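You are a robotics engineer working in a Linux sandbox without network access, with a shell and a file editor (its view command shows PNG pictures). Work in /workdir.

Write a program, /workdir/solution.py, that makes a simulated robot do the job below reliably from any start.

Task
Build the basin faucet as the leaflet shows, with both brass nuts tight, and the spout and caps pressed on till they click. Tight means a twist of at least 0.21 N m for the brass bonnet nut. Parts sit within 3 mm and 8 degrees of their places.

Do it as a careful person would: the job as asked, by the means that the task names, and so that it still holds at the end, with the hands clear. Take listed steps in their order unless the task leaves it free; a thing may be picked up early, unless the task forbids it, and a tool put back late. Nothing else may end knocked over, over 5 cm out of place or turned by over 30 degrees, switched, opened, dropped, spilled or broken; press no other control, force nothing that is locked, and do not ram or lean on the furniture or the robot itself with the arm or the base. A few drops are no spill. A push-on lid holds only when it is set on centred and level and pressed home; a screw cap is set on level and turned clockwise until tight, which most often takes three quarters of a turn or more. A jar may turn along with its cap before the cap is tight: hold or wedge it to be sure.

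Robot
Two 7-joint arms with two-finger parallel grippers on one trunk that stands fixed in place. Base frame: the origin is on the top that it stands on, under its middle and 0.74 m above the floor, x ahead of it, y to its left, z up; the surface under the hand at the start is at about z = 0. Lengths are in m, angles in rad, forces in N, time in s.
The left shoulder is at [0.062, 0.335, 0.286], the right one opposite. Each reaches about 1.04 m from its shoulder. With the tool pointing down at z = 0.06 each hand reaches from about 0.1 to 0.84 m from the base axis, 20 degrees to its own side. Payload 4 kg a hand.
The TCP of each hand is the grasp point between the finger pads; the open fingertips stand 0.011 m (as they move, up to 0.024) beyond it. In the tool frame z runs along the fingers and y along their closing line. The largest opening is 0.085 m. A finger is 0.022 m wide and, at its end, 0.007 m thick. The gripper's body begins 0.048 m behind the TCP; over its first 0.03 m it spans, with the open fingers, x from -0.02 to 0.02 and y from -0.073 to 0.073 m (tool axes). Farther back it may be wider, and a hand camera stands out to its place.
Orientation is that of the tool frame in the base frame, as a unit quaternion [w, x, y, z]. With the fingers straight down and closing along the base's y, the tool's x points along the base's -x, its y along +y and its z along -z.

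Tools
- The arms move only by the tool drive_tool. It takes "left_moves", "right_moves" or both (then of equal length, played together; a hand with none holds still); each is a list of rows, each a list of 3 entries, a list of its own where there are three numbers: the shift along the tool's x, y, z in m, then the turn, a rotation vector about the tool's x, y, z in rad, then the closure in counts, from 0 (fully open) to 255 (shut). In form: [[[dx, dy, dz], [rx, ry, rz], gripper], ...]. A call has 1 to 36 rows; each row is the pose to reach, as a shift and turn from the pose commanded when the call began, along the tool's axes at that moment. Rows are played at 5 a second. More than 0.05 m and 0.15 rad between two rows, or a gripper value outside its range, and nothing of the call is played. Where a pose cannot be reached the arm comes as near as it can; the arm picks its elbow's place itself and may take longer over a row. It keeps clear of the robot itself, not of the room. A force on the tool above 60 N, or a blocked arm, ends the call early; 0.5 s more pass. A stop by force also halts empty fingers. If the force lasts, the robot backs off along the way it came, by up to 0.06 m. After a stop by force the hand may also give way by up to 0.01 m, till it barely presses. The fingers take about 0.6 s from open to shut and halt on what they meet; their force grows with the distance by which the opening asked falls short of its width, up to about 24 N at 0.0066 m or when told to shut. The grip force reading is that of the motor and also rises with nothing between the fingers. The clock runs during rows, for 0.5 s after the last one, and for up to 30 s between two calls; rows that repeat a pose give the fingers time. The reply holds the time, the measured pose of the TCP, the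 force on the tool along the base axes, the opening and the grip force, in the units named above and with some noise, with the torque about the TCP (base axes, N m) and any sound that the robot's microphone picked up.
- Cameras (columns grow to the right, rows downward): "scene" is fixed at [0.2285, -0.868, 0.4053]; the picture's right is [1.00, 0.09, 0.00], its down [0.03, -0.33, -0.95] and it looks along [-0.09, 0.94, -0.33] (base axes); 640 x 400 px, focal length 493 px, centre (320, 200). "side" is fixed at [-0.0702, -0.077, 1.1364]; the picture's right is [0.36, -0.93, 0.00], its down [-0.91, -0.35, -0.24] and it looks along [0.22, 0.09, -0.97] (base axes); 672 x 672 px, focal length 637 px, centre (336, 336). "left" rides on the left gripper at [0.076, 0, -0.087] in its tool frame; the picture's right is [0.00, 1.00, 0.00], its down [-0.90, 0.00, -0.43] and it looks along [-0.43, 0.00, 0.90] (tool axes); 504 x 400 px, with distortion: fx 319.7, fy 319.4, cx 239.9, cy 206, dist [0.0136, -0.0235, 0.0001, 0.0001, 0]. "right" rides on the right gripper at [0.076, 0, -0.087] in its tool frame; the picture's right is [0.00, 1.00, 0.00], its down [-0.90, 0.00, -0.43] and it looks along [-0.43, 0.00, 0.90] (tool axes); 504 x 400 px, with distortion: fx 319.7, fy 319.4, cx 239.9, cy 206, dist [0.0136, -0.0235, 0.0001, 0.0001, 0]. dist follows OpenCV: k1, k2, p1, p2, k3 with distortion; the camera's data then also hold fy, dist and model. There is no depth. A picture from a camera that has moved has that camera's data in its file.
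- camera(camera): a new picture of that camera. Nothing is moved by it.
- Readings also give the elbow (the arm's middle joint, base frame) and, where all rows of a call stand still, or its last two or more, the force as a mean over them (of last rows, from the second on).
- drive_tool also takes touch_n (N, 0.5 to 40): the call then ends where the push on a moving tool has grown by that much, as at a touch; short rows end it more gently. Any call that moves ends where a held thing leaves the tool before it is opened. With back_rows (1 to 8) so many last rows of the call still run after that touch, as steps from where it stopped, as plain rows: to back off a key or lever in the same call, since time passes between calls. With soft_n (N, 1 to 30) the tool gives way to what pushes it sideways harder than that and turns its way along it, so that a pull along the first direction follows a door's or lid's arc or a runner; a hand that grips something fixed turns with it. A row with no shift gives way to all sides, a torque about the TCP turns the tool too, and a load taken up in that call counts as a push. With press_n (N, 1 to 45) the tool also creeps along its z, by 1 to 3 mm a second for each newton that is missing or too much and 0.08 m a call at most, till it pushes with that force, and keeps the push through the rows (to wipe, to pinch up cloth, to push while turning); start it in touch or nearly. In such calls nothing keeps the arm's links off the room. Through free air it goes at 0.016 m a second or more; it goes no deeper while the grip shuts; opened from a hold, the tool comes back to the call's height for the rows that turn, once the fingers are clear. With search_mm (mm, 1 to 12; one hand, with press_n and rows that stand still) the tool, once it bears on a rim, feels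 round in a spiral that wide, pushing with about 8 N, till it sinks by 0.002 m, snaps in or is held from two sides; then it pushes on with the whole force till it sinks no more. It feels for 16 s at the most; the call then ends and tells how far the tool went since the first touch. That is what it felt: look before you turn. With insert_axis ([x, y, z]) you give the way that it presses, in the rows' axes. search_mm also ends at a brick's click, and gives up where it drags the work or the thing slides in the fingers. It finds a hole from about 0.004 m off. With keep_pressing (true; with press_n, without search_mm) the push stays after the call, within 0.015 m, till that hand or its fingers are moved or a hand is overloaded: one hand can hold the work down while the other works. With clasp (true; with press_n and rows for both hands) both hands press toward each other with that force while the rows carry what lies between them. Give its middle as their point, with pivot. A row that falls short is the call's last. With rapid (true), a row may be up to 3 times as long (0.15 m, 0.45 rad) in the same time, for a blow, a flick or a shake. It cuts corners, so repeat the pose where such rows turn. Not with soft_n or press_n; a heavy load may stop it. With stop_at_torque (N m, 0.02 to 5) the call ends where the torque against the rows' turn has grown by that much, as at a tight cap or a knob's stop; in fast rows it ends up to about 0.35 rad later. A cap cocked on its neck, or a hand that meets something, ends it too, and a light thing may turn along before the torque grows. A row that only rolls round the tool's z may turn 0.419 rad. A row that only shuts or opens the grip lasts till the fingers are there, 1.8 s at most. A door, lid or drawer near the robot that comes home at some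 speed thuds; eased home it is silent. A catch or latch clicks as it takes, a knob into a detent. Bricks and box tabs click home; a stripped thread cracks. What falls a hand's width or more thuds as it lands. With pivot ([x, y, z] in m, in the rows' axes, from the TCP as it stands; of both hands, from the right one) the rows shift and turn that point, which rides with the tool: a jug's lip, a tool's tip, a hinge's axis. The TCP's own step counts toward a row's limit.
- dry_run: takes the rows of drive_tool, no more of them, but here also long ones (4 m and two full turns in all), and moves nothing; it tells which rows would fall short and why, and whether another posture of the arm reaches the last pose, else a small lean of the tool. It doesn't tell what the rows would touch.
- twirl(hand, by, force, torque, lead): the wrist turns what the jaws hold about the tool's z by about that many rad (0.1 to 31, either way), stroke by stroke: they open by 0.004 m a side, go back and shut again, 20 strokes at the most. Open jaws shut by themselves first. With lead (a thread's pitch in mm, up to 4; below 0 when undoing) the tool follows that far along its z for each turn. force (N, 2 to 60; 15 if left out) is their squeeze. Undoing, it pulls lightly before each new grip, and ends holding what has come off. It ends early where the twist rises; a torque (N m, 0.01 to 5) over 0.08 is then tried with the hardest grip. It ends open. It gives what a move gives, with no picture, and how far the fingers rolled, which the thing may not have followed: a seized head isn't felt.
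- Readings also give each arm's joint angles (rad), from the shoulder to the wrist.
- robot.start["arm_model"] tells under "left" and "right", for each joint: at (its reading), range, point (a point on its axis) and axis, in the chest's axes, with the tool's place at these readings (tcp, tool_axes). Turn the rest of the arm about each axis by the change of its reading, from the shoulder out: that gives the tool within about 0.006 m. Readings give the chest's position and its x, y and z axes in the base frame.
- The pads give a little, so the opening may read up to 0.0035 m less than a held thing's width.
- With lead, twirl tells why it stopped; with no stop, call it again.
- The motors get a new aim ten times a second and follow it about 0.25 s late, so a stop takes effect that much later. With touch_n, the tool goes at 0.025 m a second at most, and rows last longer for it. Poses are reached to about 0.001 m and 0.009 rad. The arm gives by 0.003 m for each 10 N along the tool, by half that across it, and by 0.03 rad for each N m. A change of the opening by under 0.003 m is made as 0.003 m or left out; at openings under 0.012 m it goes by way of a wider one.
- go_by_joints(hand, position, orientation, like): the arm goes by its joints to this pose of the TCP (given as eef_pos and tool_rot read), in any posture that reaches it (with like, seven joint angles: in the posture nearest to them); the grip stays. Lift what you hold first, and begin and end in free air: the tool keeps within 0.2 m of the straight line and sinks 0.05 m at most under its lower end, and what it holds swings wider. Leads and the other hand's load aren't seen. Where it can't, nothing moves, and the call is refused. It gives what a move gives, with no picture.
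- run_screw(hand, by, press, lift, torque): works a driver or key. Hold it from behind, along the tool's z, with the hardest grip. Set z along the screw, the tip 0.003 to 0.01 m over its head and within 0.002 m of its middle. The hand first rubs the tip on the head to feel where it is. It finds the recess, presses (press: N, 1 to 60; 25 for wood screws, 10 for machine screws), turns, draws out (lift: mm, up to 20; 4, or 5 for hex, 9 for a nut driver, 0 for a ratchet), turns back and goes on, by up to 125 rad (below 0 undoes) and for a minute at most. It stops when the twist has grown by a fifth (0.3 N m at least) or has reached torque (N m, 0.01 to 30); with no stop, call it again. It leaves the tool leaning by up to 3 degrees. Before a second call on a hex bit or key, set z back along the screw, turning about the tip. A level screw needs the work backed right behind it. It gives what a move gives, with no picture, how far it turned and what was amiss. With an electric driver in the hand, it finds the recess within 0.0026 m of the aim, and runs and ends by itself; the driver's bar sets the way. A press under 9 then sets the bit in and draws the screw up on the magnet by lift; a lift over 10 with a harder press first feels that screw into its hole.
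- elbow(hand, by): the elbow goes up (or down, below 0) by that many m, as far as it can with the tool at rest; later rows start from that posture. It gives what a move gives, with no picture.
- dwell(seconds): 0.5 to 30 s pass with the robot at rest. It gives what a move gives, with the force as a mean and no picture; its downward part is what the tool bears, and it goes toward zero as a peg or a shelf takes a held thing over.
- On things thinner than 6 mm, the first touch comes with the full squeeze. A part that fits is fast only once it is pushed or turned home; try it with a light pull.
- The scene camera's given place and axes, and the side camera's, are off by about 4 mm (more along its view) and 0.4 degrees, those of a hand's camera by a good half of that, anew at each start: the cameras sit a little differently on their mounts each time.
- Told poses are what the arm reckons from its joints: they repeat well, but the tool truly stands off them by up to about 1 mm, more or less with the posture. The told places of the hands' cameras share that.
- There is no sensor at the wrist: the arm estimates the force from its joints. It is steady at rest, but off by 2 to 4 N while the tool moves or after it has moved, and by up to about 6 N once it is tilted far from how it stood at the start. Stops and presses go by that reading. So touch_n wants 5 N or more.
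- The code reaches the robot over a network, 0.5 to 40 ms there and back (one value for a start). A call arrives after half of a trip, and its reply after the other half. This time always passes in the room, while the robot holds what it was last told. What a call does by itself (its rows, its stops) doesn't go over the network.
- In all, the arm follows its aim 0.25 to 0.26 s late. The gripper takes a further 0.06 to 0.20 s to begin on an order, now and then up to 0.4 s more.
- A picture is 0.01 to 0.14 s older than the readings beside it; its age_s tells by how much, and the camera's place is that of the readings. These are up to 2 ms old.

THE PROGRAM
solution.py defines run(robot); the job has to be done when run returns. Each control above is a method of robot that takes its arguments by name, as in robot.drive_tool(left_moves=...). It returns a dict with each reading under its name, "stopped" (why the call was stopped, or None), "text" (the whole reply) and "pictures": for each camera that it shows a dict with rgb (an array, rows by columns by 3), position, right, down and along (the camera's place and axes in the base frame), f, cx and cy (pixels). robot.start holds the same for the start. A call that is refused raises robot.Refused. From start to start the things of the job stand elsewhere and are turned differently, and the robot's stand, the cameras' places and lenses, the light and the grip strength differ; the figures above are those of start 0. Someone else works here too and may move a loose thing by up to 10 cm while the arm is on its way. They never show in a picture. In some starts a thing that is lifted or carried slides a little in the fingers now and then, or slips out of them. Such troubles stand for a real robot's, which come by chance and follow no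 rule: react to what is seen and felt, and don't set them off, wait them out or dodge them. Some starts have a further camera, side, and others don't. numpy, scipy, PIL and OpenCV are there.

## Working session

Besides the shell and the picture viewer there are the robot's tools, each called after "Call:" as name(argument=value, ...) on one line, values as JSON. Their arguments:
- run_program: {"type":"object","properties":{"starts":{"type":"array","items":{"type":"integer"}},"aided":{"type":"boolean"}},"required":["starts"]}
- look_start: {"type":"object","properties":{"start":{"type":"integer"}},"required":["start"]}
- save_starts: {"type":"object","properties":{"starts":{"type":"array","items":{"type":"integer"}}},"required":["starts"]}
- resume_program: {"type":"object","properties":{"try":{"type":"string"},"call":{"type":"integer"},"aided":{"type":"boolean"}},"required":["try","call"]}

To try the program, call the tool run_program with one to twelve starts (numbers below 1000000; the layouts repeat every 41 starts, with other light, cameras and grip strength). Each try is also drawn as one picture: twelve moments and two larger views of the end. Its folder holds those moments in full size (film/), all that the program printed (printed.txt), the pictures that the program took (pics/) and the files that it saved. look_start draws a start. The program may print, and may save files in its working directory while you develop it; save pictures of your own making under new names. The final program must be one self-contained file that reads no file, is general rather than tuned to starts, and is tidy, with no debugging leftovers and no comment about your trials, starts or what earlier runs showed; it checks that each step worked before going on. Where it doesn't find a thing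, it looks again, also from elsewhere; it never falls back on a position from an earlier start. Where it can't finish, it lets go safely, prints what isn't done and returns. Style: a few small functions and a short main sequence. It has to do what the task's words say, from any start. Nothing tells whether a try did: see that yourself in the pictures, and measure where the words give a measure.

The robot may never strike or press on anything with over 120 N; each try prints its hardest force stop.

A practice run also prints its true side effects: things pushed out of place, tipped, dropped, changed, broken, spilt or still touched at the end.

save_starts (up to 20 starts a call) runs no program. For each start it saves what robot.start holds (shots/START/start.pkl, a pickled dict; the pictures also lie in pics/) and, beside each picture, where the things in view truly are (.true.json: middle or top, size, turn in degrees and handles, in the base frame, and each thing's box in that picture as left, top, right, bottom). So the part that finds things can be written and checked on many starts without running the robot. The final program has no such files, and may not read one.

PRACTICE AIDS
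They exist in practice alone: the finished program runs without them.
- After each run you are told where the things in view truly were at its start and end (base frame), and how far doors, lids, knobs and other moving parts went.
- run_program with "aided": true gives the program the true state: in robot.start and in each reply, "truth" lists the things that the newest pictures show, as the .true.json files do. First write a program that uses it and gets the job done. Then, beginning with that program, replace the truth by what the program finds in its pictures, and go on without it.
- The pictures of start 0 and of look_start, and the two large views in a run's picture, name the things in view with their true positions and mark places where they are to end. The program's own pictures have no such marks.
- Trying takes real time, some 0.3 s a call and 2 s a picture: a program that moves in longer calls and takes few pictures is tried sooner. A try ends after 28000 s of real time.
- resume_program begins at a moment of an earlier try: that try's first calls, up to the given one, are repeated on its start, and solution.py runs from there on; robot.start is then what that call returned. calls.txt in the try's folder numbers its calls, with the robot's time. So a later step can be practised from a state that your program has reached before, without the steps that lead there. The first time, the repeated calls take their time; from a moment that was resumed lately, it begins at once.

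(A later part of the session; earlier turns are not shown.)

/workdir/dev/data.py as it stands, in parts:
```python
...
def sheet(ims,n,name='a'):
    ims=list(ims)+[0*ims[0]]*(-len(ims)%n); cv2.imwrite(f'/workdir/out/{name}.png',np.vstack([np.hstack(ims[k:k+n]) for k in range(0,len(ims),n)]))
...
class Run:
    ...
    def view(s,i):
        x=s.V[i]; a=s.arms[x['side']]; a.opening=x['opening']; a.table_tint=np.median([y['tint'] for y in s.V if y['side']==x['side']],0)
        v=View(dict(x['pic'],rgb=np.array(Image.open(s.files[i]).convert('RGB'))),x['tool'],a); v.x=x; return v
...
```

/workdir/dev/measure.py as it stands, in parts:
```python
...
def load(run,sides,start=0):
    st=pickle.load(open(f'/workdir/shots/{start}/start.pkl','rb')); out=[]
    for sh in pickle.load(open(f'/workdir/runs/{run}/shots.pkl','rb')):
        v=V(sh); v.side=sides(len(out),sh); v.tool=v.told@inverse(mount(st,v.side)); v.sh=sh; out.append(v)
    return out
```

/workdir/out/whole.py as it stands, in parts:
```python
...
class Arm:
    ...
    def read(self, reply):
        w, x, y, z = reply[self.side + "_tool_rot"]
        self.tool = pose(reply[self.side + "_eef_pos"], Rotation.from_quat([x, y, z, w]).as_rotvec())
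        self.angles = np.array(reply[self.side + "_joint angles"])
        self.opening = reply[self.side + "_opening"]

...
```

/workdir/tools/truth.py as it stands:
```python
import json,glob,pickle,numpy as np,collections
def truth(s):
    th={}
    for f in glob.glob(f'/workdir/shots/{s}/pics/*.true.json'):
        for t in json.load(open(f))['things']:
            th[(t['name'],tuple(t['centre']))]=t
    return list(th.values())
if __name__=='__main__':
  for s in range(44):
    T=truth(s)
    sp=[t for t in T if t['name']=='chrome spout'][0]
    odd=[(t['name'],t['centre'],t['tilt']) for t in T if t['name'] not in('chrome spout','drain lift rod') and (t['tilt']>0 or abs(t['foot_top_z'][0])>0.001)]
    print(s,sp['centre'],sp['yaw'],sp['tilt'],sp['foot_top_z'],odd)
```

View /workdir/runs/032_start221/film.png

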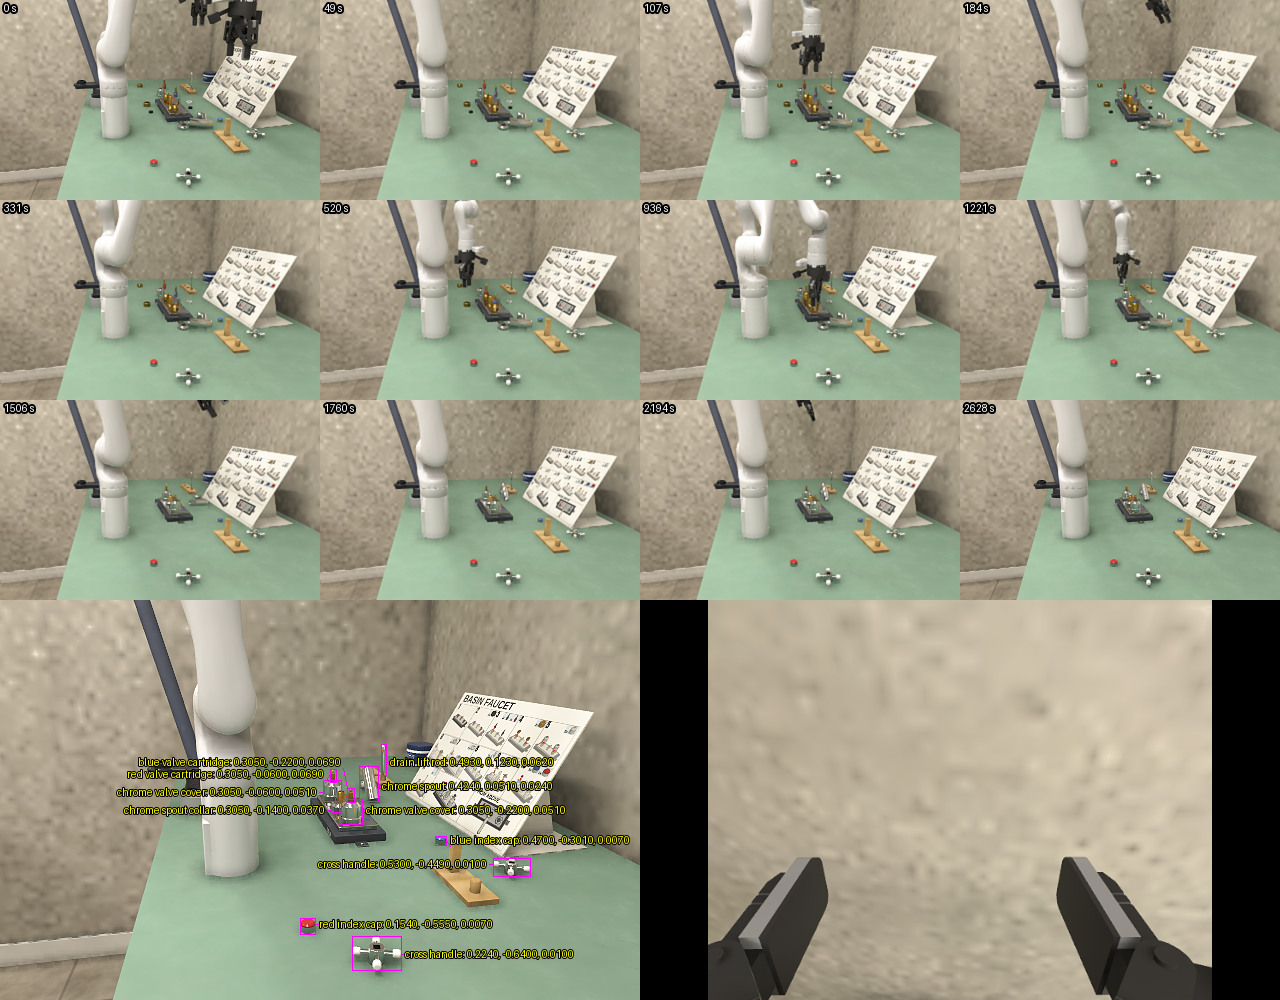

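```bash
cd /workdir/dev; cat > n1.py <<'E'
import pickle,glob,re,numpy as np
rows=[]
for d in sorted(glob.glob('/workdir/runs/02[5-9]_*/views.pkl')+glob.glob('/workdir/runs/032_*/views.pkl')):
    D=pickle.load(open(d,'rb')); name=d.split('/')[-2]; calls=[c for c in D['calls'] if not isinstance(c[2],str)]
    log=open(d.replace('views.pkl','log.txt')).read().split('\n')
    out=[]; f=None
    for i,v in enumerate(D['views']):
        if v['load'] and v['load'][0]=='spout' and 'line_up' in v['stack'] and 'feel_load' in v['stack'] or v['load'] and v['load'][0]=='spout' and 'put_away' in v['stack'] and 'set_down' not in v['stack']:
            r=calls[v['call']-2][2]; f=r.get(v['side']+'_grasp_force'); t=[t for t in v['truth'] or [] if t['name']=='chrome spout']
            L=v['load'][2]; out.append('%s%s'%(v['side'][0],round(np.degrees(np.arccos(np.clip(-L[2,2],-1,1))))))
    if f: rows.append((f,name[:3]+' '+name[9:],' '.join(out)))
rows.sort(); print(len(rows))
for k in range(0,len(rows),4): print(' | '.join('%.1f %s %s'%r for r in rows[k:k+4]))
E
python n1.py; cd ..; grep -h -B0 "feel_load= " runs/032_start*/log.txt | wc -l
```

```text
46
18.6 029 138 l0 | 19.8 025 24 l0 l0 | 20.2 032 244 r0 | 20.3 028 197 r7
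21.0 029 201 l0 | 21.7 029 202 r0 r0 | 22.0 028 200 r1 r1 r1 | 22.2 032 207 l2
22.6 026 138 l0 | 22.8 026 137 l0 | 23.6 029 136 r0 | 23.9 032 221 l67 l53
24.2 026 139 l0 | 24.3 032 240 r0 | 24.5 029 139 l1 | 25.0 032 228 r1
25.4 029 203 r1 | 25.6 026 147 l5 | 26.7 026 143 r4 | 27.2 026 142 l0 l0
27.7 026 140 r0 | 28.9 028 198 l2 | 29.4 029 132 r0 | 30.0 032 225 r0
30.2 028 196 l0 | 30.3 032 222 r5 r4 | 31.2 026 144 l3 | 31.7 032 218 l0
31.9 029 205 r0 | 33.1 028 193 r1 | 34.8 026 146 r0 | 35.0 028 195 l0
36.6 029 192 l3 | 36.7 032 230 l1 | 36.9 029 131 r0 | 37.0 026 145 r0
37.1 029 204 l3 | 37.4 032 1026 r0 | 39.3 028 190 l2 | 40.2 028 191 l1
40.6 032 245 l1 | 41.3 028 189 l4 | 41.3 028 199 r0 | 41.9 028 194 l1
42.0 029 127 r0 | 43.2 026 141 r0
973
```

```bash
cd /workdir/dev; cat > n2.py <<'E'
from data import *
R=Run('032_start221')
sheet([cv2.resize(R.view(i).rgb[:,:,::-1],None,fx=.75,fy=.75) for i in (139,140,141,142,143,165,166,167,169,191)],5)
calls=[c for c in R.D['calls'] if not isinstance(c[2],str)]
for n in list(range(746,764))+list(range(873,891)):
    c=calls[n-1]
    if c[0]!='camera': print(n,c[0][:5],c[2]['left_grasp_force'],c[2]['left_opening'],np.round(c[2]['left_torque'],3),end=' | ')
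E
python n2.py
```

```text
746 drive 0.1 0.0412 [ 0.21  0.13 -0.01] | 747 drive 21.0 0.03 [0.23 0.09 0.  ] | 748 drive 21.4 0.03 [ 0.2   0.07 -0.1 ] | 749 dwell 21.4 0.03 [0.16 0.15 0.03] | 751 drive 21.2 0.03 [0.22 0.   0.01] | 752 drive 21.3 0.03 [0.22 0.01 0.  ] | 753 drive 21.2 0.03 [0.23 0.   0.01] | 754 drive 21.5 0.03 [0.23 0.01 0.  ] | 755 go_by 21.3 0.03 [0.21 0.   0.  ] | 756 go_by 22.4 0.03 [-0.07  0.09  0.14] | 757 drive 21.9 0.03 [-0.34  0.11  0.03] | 758 dwell 21.4 0.03 [-0.33  0.1   0.03] | 760 drive 21.7 0.03 [-0.18  0.04 -0.08] | 761 dwell 21.7 0.03 [-0.19  0.05 -0.08] | 763 drive 21.9 0.03 [-0.19  0.05 -0.08] | 873 drive 0.1 0.0404 [ 0.36  0.13 -0.17] | 874 drive 24.0 0.03 [ 0.33  0.   -0.12] | 875 drive 23.8 0.03 [ 0.28 -0.03 -0.14] | 876 dwell 24.4 0.03 [ 0.29 -0.04 -0.14] | 878 drive 23.2 0.03 [ 0.25 -0.16 -0.11] | 879 drive 23.5 0.03 [ 0.25 -0.15 -0.12] | 880 drive 23.2 0.03 [ 0.24 -0.16 -0.11] | 881 drive 23.5 0.03 [ 0.24 -0.15 -0.11] | 882 go_by 23.9 0.03 [ 0.23 -0.16 -0.11] | 883 go_by 23.5 0.03 [-0.28 -0.02 -0.02] | 884 drive 24.2 0.03 [-0.21  0.02 -0.16] | 885 dwell 23.7 0.03 [-0.09  0.01 -0.15] | 887 drive 23.5 0.03 [-0.28  0.03 -0.02] | 888 dwell 23.9 0.03 [-0.27  0.03 -0.03] | 890 drive 23.8 0.03 [-0.28  0.03 -0.02] | 
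```

View /workdir/out/a.png

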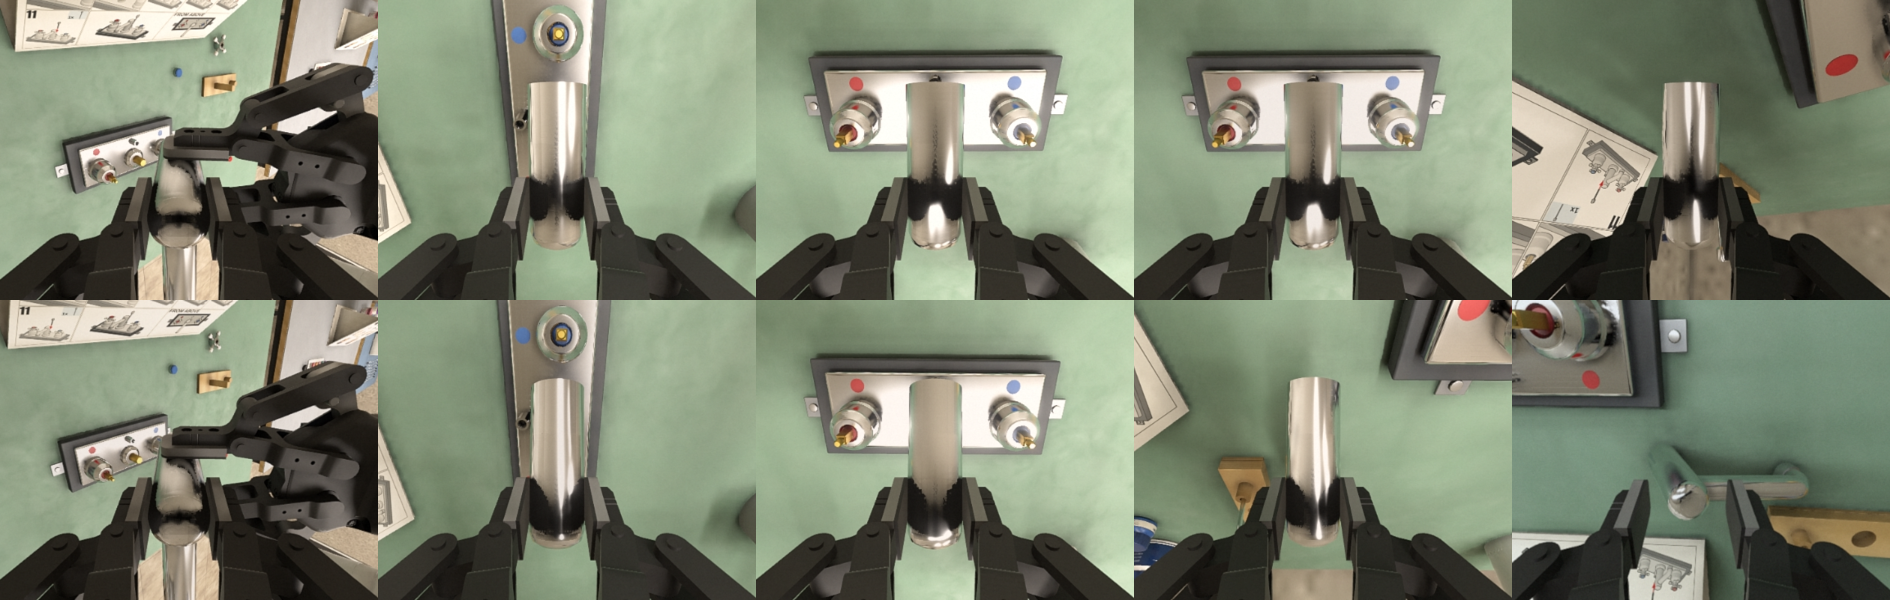

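```bash
cd /workdir; wc -l src/*.py; cat src/b_things.py; cat src/e_finding.py
```

```text
  209 src/a_geometry.py
  165 src/b_things.py
  155 src/c_arm.py
  228 src/d_vision.py
  217 src/e_finding.py
  271 src/f_planning.py
  141 src/g_bench.py
  385 src/h_job.py
 1771 total


# ---------------------------------------------------------------- the things (in mm)

HOT, COLD, POST, TUBE = (0, -80), (0, 80), (0, 0), (-39.2, 0)  # on the body, whose x points to the front
DOTS = [Turned(paint, [(6.95, 30.5), (6.95, 30.6)], 0, (-37, y, 0)) for paint, y in (("red", -80), ("blue", 80))]
VALVES = [Turned("brass", [(12.7, 30), (12.7, 56.5)], 10.5, (*spot, 0)) for spot in (HOT, COLD)]
BODY = [Block("black", 106.5, 259.2, 0, 17.55, (-8.5, 0)), Block("chrome", 80.4, 222.1, 17.55, 29.15, (-9.45, 0)),
        *(Block("chrome", 22.55, 21.7, 0, 2.9, (-7.8, y)) for y in (-140.5, 140.5)),
        Turned("brass", [(8.3, 30), (8.3, 67.9)]), Turned("chrome", [(6, 30), (6, 52)], 4.4, (*TUBE, 0)),
        *VALVES, *DOTS]
SIDEWAYS = [(0, np.pi / 2, 0), (0, -np.pi / 2, 0), (np.pi / 2, 0, 0), (-np.pi / 2, 0, 0)]
ROUND, SQUARE, DIAGONAL = range(0, 360, 15), range(0, 360, 90), range(45, 360, 90)


@dataclass(frozen=True)
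class Hold:
    """How the pads pinch a part about a point on the axis of one of its solids."""
    width: float
    height: float  # of that point along the axis
    depth: float  # of the fingertips past that point
    spins: range = ROUND  # degrees about the axis
    squeeze: float = 4.5  # by which the fingers are told to shut past the width
    solid: int = 0
    spare: float = 11  # by which they are opened past it
    aside: float = 0  # of the pads' middle from that point
    endwise: bool = False  # whether they shut along the axis
    grazing: int = 0  # points of the fingers that may lie within the rough outlines of other things

    def pinch(self, kind, T):
        """The pose of the pinched point on a part at T; the pads shut across its z."""
        return T @ kind.shape[self.solid].frame @ pose(self.height * MM * Z, self.endwise * np.pi / 2 * X)

    @property
    def wide_open(self):
        return (self.width + self.spare) * MM


@dataclass(eq=False)
class Kind:
    """A kind of thing: how it looks and rests, how it is held, and how it goes onto the body."""
    name: str
    shape: list
    tilts: tuple = (0,)  # degrees at which it can rest, first as it is laid out
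    yaws: range = range(1)  # degrees at which it looks different when it stands
    holds: tuple = ()  # the first is for fitting it, and the last is the least sure
    entry: float = 0  # height of its foot where it begins to go in,
    release: float = 0  # where it is let go,
    home: float = 0  # and where it ends
    short: float = 6  # by which it may seem to stop short of where it is let go
    slant: int = 24  # most degrees between its axis and the fingers as it goes in

    def awkward_holds(self):
        """Holds for a tight spot: with the edges of the pads, and from end to end."""
        length = hull_of(self.shape)[:, 2].max() / MM
        ends = [Hold(length, length / 2, 4, range(0, 360, 180), endwise=True)] if length < 50 else []
        return ends + [replace(hold, aside=8, spare=6, grazing=8) for hold in (*self.holds, *ends)]


def cartridge(paint):
    shape = [Turned(paint, [(9.6, 0), (9.6, 18)]), Turned("brass", [(12.3, 18), (12.3, 21.5)]),
             Turned(paint, [(7.8, 21.5), (7.8, 32)]), Block("brass", 7.9, 7.9, 32, 54),
             Turned("brass", [(2.9, 54), (2.9, 62)])]
    return Kind(paint + " cartridge", shape, (0, 103), holds=(Hold(7.9, 44, 8, SQUARE, 8), Hold(19.2, 3, 6)),
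                entry=56, release=38, home=38, short=2, slant=8)


def cap(paint):
    shape = [Turned("chrome", [(10.45, 0), (10.45, 9.8)]), Turned(paint, [(10.45, 9.8), (8.6, 13)])]
    return Kind(paint + " cap", shape, (0, 90, 180), holds=(Hold(20.9, 9, 7),), entry=100, release=92, home=92)


CARTRIDGES, CAPS = [cartridge("red"), cartridge("blue")], [cap("red"), cap("blue")]
SEAT = Kind("seat", [Turned("black", [(9.5, 0), (9.5, 8)], 3.7)], (0, 90),
            holds=(Hold(19, 8, 4.2),), entry=56.9, release=53.4, home=30, short=0.85, slant=0)
NUT = Kind("nut", [Turned("brass", [(16.45, 0), (16.45, 16.4), (15, 18)],
                          [(13.7, 0), (13.7, 15), (8.4, 15.1), (8.4, 18)])],
           (0, 90, 180), holds=(Hold(32.9, 13, 10),), entry=100, release=50, home=46, short=2)
COVER = Kind("cover", [Turned("chrome", [(22.8, 0), (22.8, 9.1), (20.9, 12.3), (20.9, 33.3), (13.85, 42)], 8.75)],
             (0, 94.5, 180), holds=(Hold(41.8, 29, 14), Hold(45.6, 5, 10)), entry=100, release=30, home=30)
BUSHING = Kind("bushing", [Turned("white", [(13, 0), (13, 10)], 9)], (0, 90),
               holds=(Hold(26, 7, 5),), entry=69, release=30, home=30)
COLLAR = Kind("collar", [Turned("chrome", [(22, 0), (22, 9), (16.1, 14)], 9.1)], (0, 90, 180),
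              holds=(Hold(44, 7, 5),), entry=69, release=30, home=30, short=3)
SPOUT = Kind("spout", [Turned("chrome", [(15, 0), (14.9, 80), (12.4, 84)]),
                       Turned("chrome", [(9, 13), (9, 101)], 0, (0, 0, 64.8), (0, 1.471, 0)),
                       Turned("chrome", [(11.35, 49.9), (11.35, 60.8), (9, 60.9), (9, 73)], 0, (104.2, 0, 0))],
             (90, -90), holds=(Hold(30, 64, 10, range(1), 8), Hold(30, 34, 10, ROUND, 8), Hold(30, 40, 7, ROUND, 8),
                               Hold(18, 34, 6, ROUND, 8, 1), Hold(18, 58, 6, ROUND, 8, 1)),
             entry=69, release=48, home=44, slant=16)
HANDLE = Kind("handle", [Turned("chrome", [(9.9, 0), (9.9, 20)], 5),
                         *(Turned(paint, corners, 0, (0, 0, 12), turn) for turn in SIDEWAYS for paint, corners in (
                             ("chrome", [(3.1, 9.9), (3.1, 20)]),
                             ("white", [(3.6, 20), (5.2, 22), (5.2, 27.5), (3.6, 29.5)])))],
              (0, 180), ROUND[:6], (Hold(30.5, 12, 9, DIAGONAL), Hold(59, 14, 8, SQUARE)),
              entry=100, release=72, home=72, slant=16)
KNOB = Kind("knob", [Turned("chrome", [(4, 96.4), (7.05, 99.6), (7.05, 110.7), (4.85, 113)])],
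            holds=(Hold(14.1, 109.5, 8, range(0, 360, 180), spare=21),))  # above the spout's top
ROD = Kind("rod", [Turned("chrome", [(2.45, 0), (2.45, 96.4)]), *KNOB.shape], (87.5,),
           holds=(Hold(14.1, 105, 8, ROUND, 8, spare=21), Hold(4.9, 70, 4, ROUND, 8)),
           entry=52.5, release=30, home=30, slant=48)
RACK = Kind("rack", [Block("brass", 181, 44, 0, 16, (60, 0)), Turned("brass", [(7.5, 16), (7.5, 29.5)]),
                     *(Turned("black", [(10.5, 16), (10.5, 16.3)], 0, (x, 0, 0)) for x in (60, 120))],
            yaws=range(0, 360, 10))
STAND = Kind("stand", [Block("brass", 140, 51, 0, 8.7), Block("brass", 16, 16, 8.7, 71, (-21, 0)),
                       Turned("brass", [(7.2, 8.7), (7.2, 30.6)], 0, (48, 0, 0))], yaws=ROUND)
PAGE = placed([Block("chrome", 302, 420, -4, 0, (151, 0))], pose(4.5 * MM * Z, -1.052 * Y))  # it leans along x
LEAFLET = [*PAGE, Block("brass", 188, 420, 0, 3, (96, 0))]
IN_RACK = pose(5 * MM * Z)  # where the rod stands
STEPS = [*((kind, valve) for kinds in ([SEAT] * 2, CARTRIDGES, [NUT] * 2, [COVER] * 2)
           for kind, valve in zip(kinds, (HOT, COLD))),
         (BUSHING, POST), (COLLAR, POST), (SPOUT, POST), (HANDLE, HOT), (HANDLE, COLD),
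         *zip(CAPS, (HOT, COLD)), (ROD, TUBE)]


@dataclass(eq=False)
class Part:
    kind: Kind
    pose: np.ndarray
    mark: float = 0  # how well it fits the pictures
    fast: bool = True  # False while it still has to be screwed tight, pressed home or stood upright

    @property
    def solids(self):
        return placed(self.kind.shape, self.pose)


def grounded(kind, T):
    """T raised or lowered till the thing touches the table."""
    return shifted(T, -hull_of(placed(kind.shape, T))[:, 2].min() * Z)


def settled(kind, T):
    """The pose in which a thing comes to rest that is let go at T."""
    tipping = min(np.abs(kind.tilts) - tilt_of(T), key=abs)
    turn = np.radians(tipping) * unit(np.cross(Z, T[:3, 2]))
    return grounded(kind, nudged(T, np.array([0, 0, 0, *turn]), middle_of(placed(kind.shape, T))))


POLE = [Turned("", [(50, 0), (50, 150)]), Turned("", [(25, 150), (25, 1200)], 0, (-20, -10, 0))]
FULL_OPENING = 0.0852
HAND = [Block("", 42, 90, -80, -48), Turned("", [(46, -290), (46, -80)]), Block("", 40, 40, -107, -67, (76, 0)),
        Block("", 50, 100, -165, -115, (55, 0)), Block("", 25, 40, -105, -70, (-58, 0))]


def fingertip(opening):
    """How far the fingertips stand beyond the TCP."""
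    return np.interp(opening / MM, [11.2, 25.2, 45.2, 65.2, 85.2], [24.45, 24.05, 21.95, 17.8, 11]) * MM


def fingers(opening):
    w, tip = opening / MM / 2, fingertip(opening) / MM
    return [Block("", length, outer - inner, foot, top, (0, side * (inner + outer) / 2))
            for side in (-1, 1) for length, inner, outer, foot, top in (
                (22, w, w + 7, tip - 37.5, tip), (15, w + 7, w + 10, tip - 45, tip - 8),
                (15, w + 10, w + 14, tip - 45, tip - 24), (27, w + 2, w + 28, tip - 70, tip - 43),
                (27, w + 10, 58 + w / 2.8, -66, tip - 58))]


def pad_marks(opening):
    """The light face and the far edge of each pad, which a hand's camera always sees."""
    w, tip = opening / MM / 2, fingertip(opening) / MM
    return [mark for side in (-1, 1) for mark in (
        Block("chrome", 0.01, 5.06, tip - 37.9, tip - 4.1, (10.95, side * (w + 4.02))),
        Block("black", 0.01, 0.01, tip - 34, tip - 6, (-11, side * w)))]


# ---------------------------------------------------------------- finding things on the table

class Plan:
    """A rectangle of the table as seen from straight above, in square cells."""

    def __init__(self, low, high, cell):
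        self.low, self.cell = np.array(low[:2]), cell
        self.size = np.rint((high[:2] - self.low) / cell).astype(int)

    def cells(self, points):
        return tuple(np.rint(np.clip((points[:, :2] - self.low) / self.cell, 0, self.size - 1)).astype(int).T)

    def places(self, cells):
        return np.column_stack([self.low + self.cell * np.column_stack(cells), 0 * cells[0]])

    def seen_from(self, T):
        """The x and the y (mm) of every cell in the frame of a pose."""
        places = self.places(np.indices(self.size).reshape(2, -1))
        return carry(inverse(T), places).T[:2].reshape(2, *self.size) / MM

    def widened(self, image, by):
        return cv2.dilate(image, cv2.getStructuringElement(cv2.MORPH_ELLIPSE, (2 * round(by / self.cell) + 1,) * 2))

    def drawn(self, view, image, height):
        """An image over a view, laid on the level plane at that height."""
        plane = [[0, self.cell, self.low[0]], [self.cell, 0, self.low[1]], [0, 0, height], [0, 0, 1]]
        return cv2.warpPerspective(np.uint8(image * view.clear), view.lens @ inverse(view.camera)[:3] @ plane,
                                   self.size[::-1].tolist(), flags=cv2.WARP_INVERSE_MAP | cv2.INTER_LINEAR)

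    def share(self, views, paint, height):
        """How well a paint fits at that height, as a mean of the views."""
        total = sum(self.drawn(view, view.paints[..., PAINTS.index(paint)], height) / 255 for view in views)
        return np.float32(total / (0.25 + sum(self.drawn(view, 1, height) for view in views)))


ROOM = Plan((-0.2, -0.95), (1.2, 0.95), 2 * MM)
FAINT = 0.12  # the mark under which a sighting counts for nothing


def likely_poses(views, plan, shape, lay, yaws, count):
    """Where a shape, laid so and turned by one of the yaws, fits the plan views best."""
    skin, normals, paints = skin_of(placed(shape, lay), 1.5 * MM)
    top = (normals[:, 2] > 0.5) & in_sight(placed(shape, lay), skin, 9 * Z)
    patches = {paint: skin[top & (paints == paint)] for paint in set(paints[top])}
    shares = {paint: plan.share(views, paint, patch[:, 2].mean()) for paint, patch in patches.items()}
    grounds = [worth * plan.share(views, paint, skin[top, 2].mean())
               for paint, worth in GROUNDS.items() if paint not in paints]
    bulky = plan.widened(1 - plan.widened(np.uint8(grounds[0] > 0.5), 0.06), 0.065)
    half = np.full(2, plan.cell * (np.linalg.norm(skin[:, :2], axis=1).max() // plan.cell + 6))
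    window, peaks = Plan(-half, half, plan.cell), []
    for yaw in yaws:
        fit, whole = 1, np.zeros(window.size, np.float32)
        for paint, patch in patches.items():
            stencil = 0 * whole
            stencil[window.cells(carry(pose(turn=yaw * Z), patch))] = 1
            fit, whole = fit * cv2.filter2D(shares[paint], -1, stencil / stencil.sum()), np.maximum(whole, stencil)
        ring = plan.widened(whole, 12 * MM) - plan.widened(whole, 3 * MM)
        fit *= cv2.filter2D(np.max(grounds, axis=0), -1, ring / ring.sum()) ** 2 * (1 - bulky)
        cells = np.nonzero((fit >= cv2.dilate(fit, np.ones((15, 15)))) & (fit > max(0.005, fit.max() / 4)))
        peaks += [(fit, yaw, place) for fit, place in zip(fit[cells], plan.places(cells))]
    kept = []
    for _, yaw, place in sorted(peaks, key=lambda peak: -peak[0])[:200]:
        if all(np.linalg.norm(place - at) > 0.7 * half[0] or abs(wrapped(yaw - turn)) > 2 for turn, at in kept):
            kept.append((yaw, place))
    return [pose(place, yaw * Z) @ lay for yaw, place in kept[:count]]


def best_views(views, points):
    showing = [view for view in views if view.clear[view.cells(points)].mean() > 0.4]
    return sorted(showing, key=lambda view: np.linalg.norm(view.camera[:3, 3] - points.mean(axis=0)))[:3]


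def lays_of(kind, disturbed):
    """How a kind of thing may rest, with its middle over the origin, and the yaws to try for each."""
    for tilt in kind.tilts if disturbed or kind is SPOUT else kind.tilts[:1]:
        T = pose(turn=np.radians(tilt) * X)
        yield (grounded(kind, shifted(T, -middle_of(placed(kind.shape, T)))),
               np.radians(ROUND if tilt % 180 else kind.yaws))


def sighted(views, kind, T, close=False, **sight):
    """The part that a thing of this kind near T turns out to be in the views, with its mark."""
    shape, middle = kind.shape, middle_of(placed(kind.shape, T))
    views = best_views(views, hull_of(placed(shape, T)))
    lying, propped = abs(T[2, 2]) < 0.7, int(kind is SPOUT)  # the spout may lean on something
    turns = np.array([8 * propped, 8 * propped, 7 * (lying or len(kind.yaws) > 1)])
    stray = 4 if kind.holds or kind is KNOB else 10  # the holders may be partly hidden
    T = match(views, shape, T, play((stray, stray, 5 * propped), turns), 6 if turns.any() else 3, middle, **sight)[0]
    T = refine(views, shape, T, play((1, 1, propped or close and len(views) > 1), turns / 6), about=middle, **sight)
    if kind in CARTRIDGES and not lying:
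        spun = [T @ pose(turn=spin * Z) for spin in np.radians(range(-42, 43, 6))]
        T = max(spun, key=lambda T: rating(views, shape, T)[0])
    edges, paints, around = rating(views, shape, T, **sight)
    return Part(kind, T, (edges + 0.3) * paints * around ** 2)


def standing_rod(views, hole, close=False):
    """The rod as it leans against the rim of a hole, by where its knob is seen."""
    knob = sighted(views, KNOB, hole, close)
    aside = (knob.pose - hole)[:3, 3] * (1, 1, 0)
    lean = max(np.linalg.norm(aside) - 0.9 * MM, 0) / (82 * MM) * np.cross(Z, unit(aside))
    return Part(ROD, nudged(knob.pose, np.array([0, 0, 0, *lean]), middle_of(knob.solids)), knob.mark)


def knob_aside(views, home):
    """How far the knob of the rod in the tube stands off the upright, by its edges."""
    shifts = np.mgrid[-8.4:8.5:0.6, -8.4:8.5:0.6, :1].reshape(3, -1).T * MM
    shifts = shifts[np.linalg.norm(shifts, axis=1) < 8.5 * MM]
    fit = sum(Sight(view, placed(KNOB.shape, home)).rate(poses(shifts, 0 * shifts))[:, 0] for view in views)
    return shifts[fit.argmax()]


def overlap(a, b):
    """Whether much of one of two shapes lies within the other."""
    return any(inside(one, next(skin_of(other, 6 * MM)), 4 * MM).mean() > 0.4 for one, other in ((a, b), (b, a)))


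def find_parts(views, plan, kinds, known, disturbed):
    """The parts of these kinds that fit the views best, where no known shapes are; the disturbed may lie any way."""
    sightings = [sighted(views, kind, T) for kind, count in collections.Counter(kinds).items()
                 for lay, yaws in lays_of(kind, kind in disturbed)
                 for T in likely_poses(views, plan, kind.shape, lay, yaws, 2 * count + min(len(yaws) + 1, 6))]
    places = []
    for part in sorted(sightings, key=lambda part: -part.mark):
        if part.mark > FAINT and not any(overlap(part.solids, shape) for shape in known):
            near = [place for place in places if apart(place[0].pose, part.pose) < 0.2]
            same = next((place for place in near if overlap(part.solids, place[0].solids)), None)
            if same:
                same.append(part)
            else:
                places.append([part])
    choices = [[next((part for part in place if part.kind is kind), Part(kind, None)) for place in places]
               for kind in kinds]
    worth = np.reshape([max(part.mark - FAINT, 0) for row in choices for part in row], (len(kinds), len(places)))
    return [choices[i][j] for i, j in zip(*linear_sum_assignment(-worth)) if worth[i, j]]


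def find_on_plate(views, kind, body, assembly):
    """The part of this kind that lies on the body's plate, if one place stands out from all others; or None."""
    shifts = np.mgrid[-40:41:2, -37:38:2, :1].reshape(3, -1).T * MM @ body[:3, :3].T
    moves, peaks = poses(shifts, 0 * shifts), []
    for (lay, yaws), y in itertools.product(lays_of(kind, True), (-74, 0, 74)):
        for yaw in yaws:
            part = Part(kind, body @ pose(np.array([-9.45, y, 29.15]) * MM, yaw * Z) @ lay)
            edges, paints, _ = np.mean([Sight(view, part.solids).rate(moves) for view in views], axis=0).T
            skin = next(skin_of(part.solids, 4 * MM))
            best = np.argsort(-edges * paints)[:60]
            free = (k for k in best if not inside(assembly, skin + shifts[k], -2 * MM).any())
            peaks += [Part(kind, moves[k] @ part.pose, edges[k] * paints[k]) for k in itertools.islice(free, 1)]
    peaks.sort(key=lambda peak: -peak.mark)
    rivals = [peak for peak in peaks if peak.mark > peaks[0].mark / 1.6]
    if rivals and all(overlap(peak.solids, rivals[0].solids) for peak in rivals):
        sightings = [sighted(views, kind, peak.pose, screens=assembly) for peak in rivals[:4]]
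        return max(sightings, key=lambda part: part.mark)


def find_body(views):
    """The body's pose, from its size, its edges and its red and blue dots."""
    blobs = cv2.erode(np.uint8(ROOM.share(views, "table", 0.01) < 0.5), np.ones((29, 29)))
    _, labels, stats, _ = cv2.connectedComponentsWithStats(blobs)
    found = []
    for label in np.flatnonzero(abs(stats[:, cv2.CC_STAT_AREA] - 5000) < 4000):
        middle, sides, degrees = cv2.minAreaRect(ROOM.places(np.nonzero(labels == label))[:, :2].astype(np.float32))
        near = best_views(views, np.array([[*middle, 0]]))
        for yaw in np.radians(degrees + 90 * (sides[0] > sides[1]) + np.array([0, 180])):
            T = pose((*middle, 0), yaw * Z) @ pose(8 * MM * X)
            T, marks = match(near, BODY, T, play((12, 12, 0), (0, 0, 4)), 5)
            found.append((marks[0] + match(near, DOTS, T, play((2, 2, 0)), 1)[1][1], T))
    if not any(mark > 0.6 for mark, _ in found):
        raise Trouble("the faucet's body isn't seen")
    return max(found, key=lambda fit: fit[0])[1]


def covered(views, height):
    """The cells at that height behind which no view sees the table."""
    return np.max([ROOM.drawn(view, view.paints[..., 0], height) for view in views], axis=0) < 150


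def find_leaflet(views, body):
    """The pose of the leaflet, which faces about as the body does, from its foot and its edges; or None."""
    table, window, fits = np.float32(~covered(views, 0)), Plan(np.full(2, -0.24), np.full(2, 0.24), ROOM.cell), []
    for yaw in bearing(-body[:3, 0]) + np.radians(range(-30, 31, 2)):
        x, y = window.seen_from(pose(turn=yaw * Z))
        before, beside, under = ((abs(x - middle) < deep) & (abs(abs(y) - aside) < wide) for middle, deep, aside, wide
                                 in ((-8, 8, 0, 210), (10, 15, 220, 10), (25, 25, 0, 210)))
        fit = cv2.filter2D(table, -1, before / before.sum() + beside / beside.sum() - 3 * under / under.sum())
        fits.append((fit.max(), pose(ROOM.places(np.nonzero(fit == fit.max()))[0], yaw * Z)))
    T = max(fits, key=lambda fit: fit[0])[1]
    T = match(views, PAGE, T, play((6, 10, 0), (0, 0, 2), T), 6)[0]
    T = refine(views, PAGE, T, play((2, 2, 0), (0, 0, 0.5)))
    return T if rating(views, PAGE, T)[0] > 0.4 else None


def carve(views, known, leaflet):
    """How high other things than the known may stand on each cell: up to where a view sees the table behind.

    The leaflet has its own slope, and what lies beyond the table's edge counts as wall.
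    """
    hidden = [np.uint8(view.silhouette([solid for shape in known for solid in shape], 4)) for view in views]
    explained = np.max([ROOM.drawn(view, mask == 1, 0) for view, mask in zip(views, hidden)], axis=0)
    open_to_view = np.max([ROOM.drawn(view, mask == 0, 0) for view, mask in zip(views, hidden)], axis=0)
    ground = np.uint8(covered(views, 3 * MM) & (explained <= open_to_view))
    heights, standing = np.zeros(ROOM.size, np.float32), ground
    for height in np.arange(0.012, 0.3, 0.012):
        heights[standing > 0] = height
        standing = standing & covered(views, height)
    if leaflet is not None:
        x, y = ROOM.seen_from(leaflet)
        heights = np.where((x > -10) & (x < 155) & (abs(y) < 214), np.float32(6 + 1.75 * x).clip(0) * MM, heights)
    _, labels, stats, _ = cv2.connectedComponentsWithStats(cv2.erode(1 - ground, np.ones((5, 5))))
    outline = cv2.convexHull(cv2.findNonZero(np.uint8(labels == 1 + stats[1:, cv2.CC_STAT_AREA].argmax())))
    heights[ROOM.widened(cv2.fillConvexPoly(0 * ground, outline, 1), 0.02) == 0] = 2
    behind = heights[:ROOM.cells(np.zeros((1, 3)))[0][0]]
    behind[:] = behind.clip(0, 0.1)
    return heights
```

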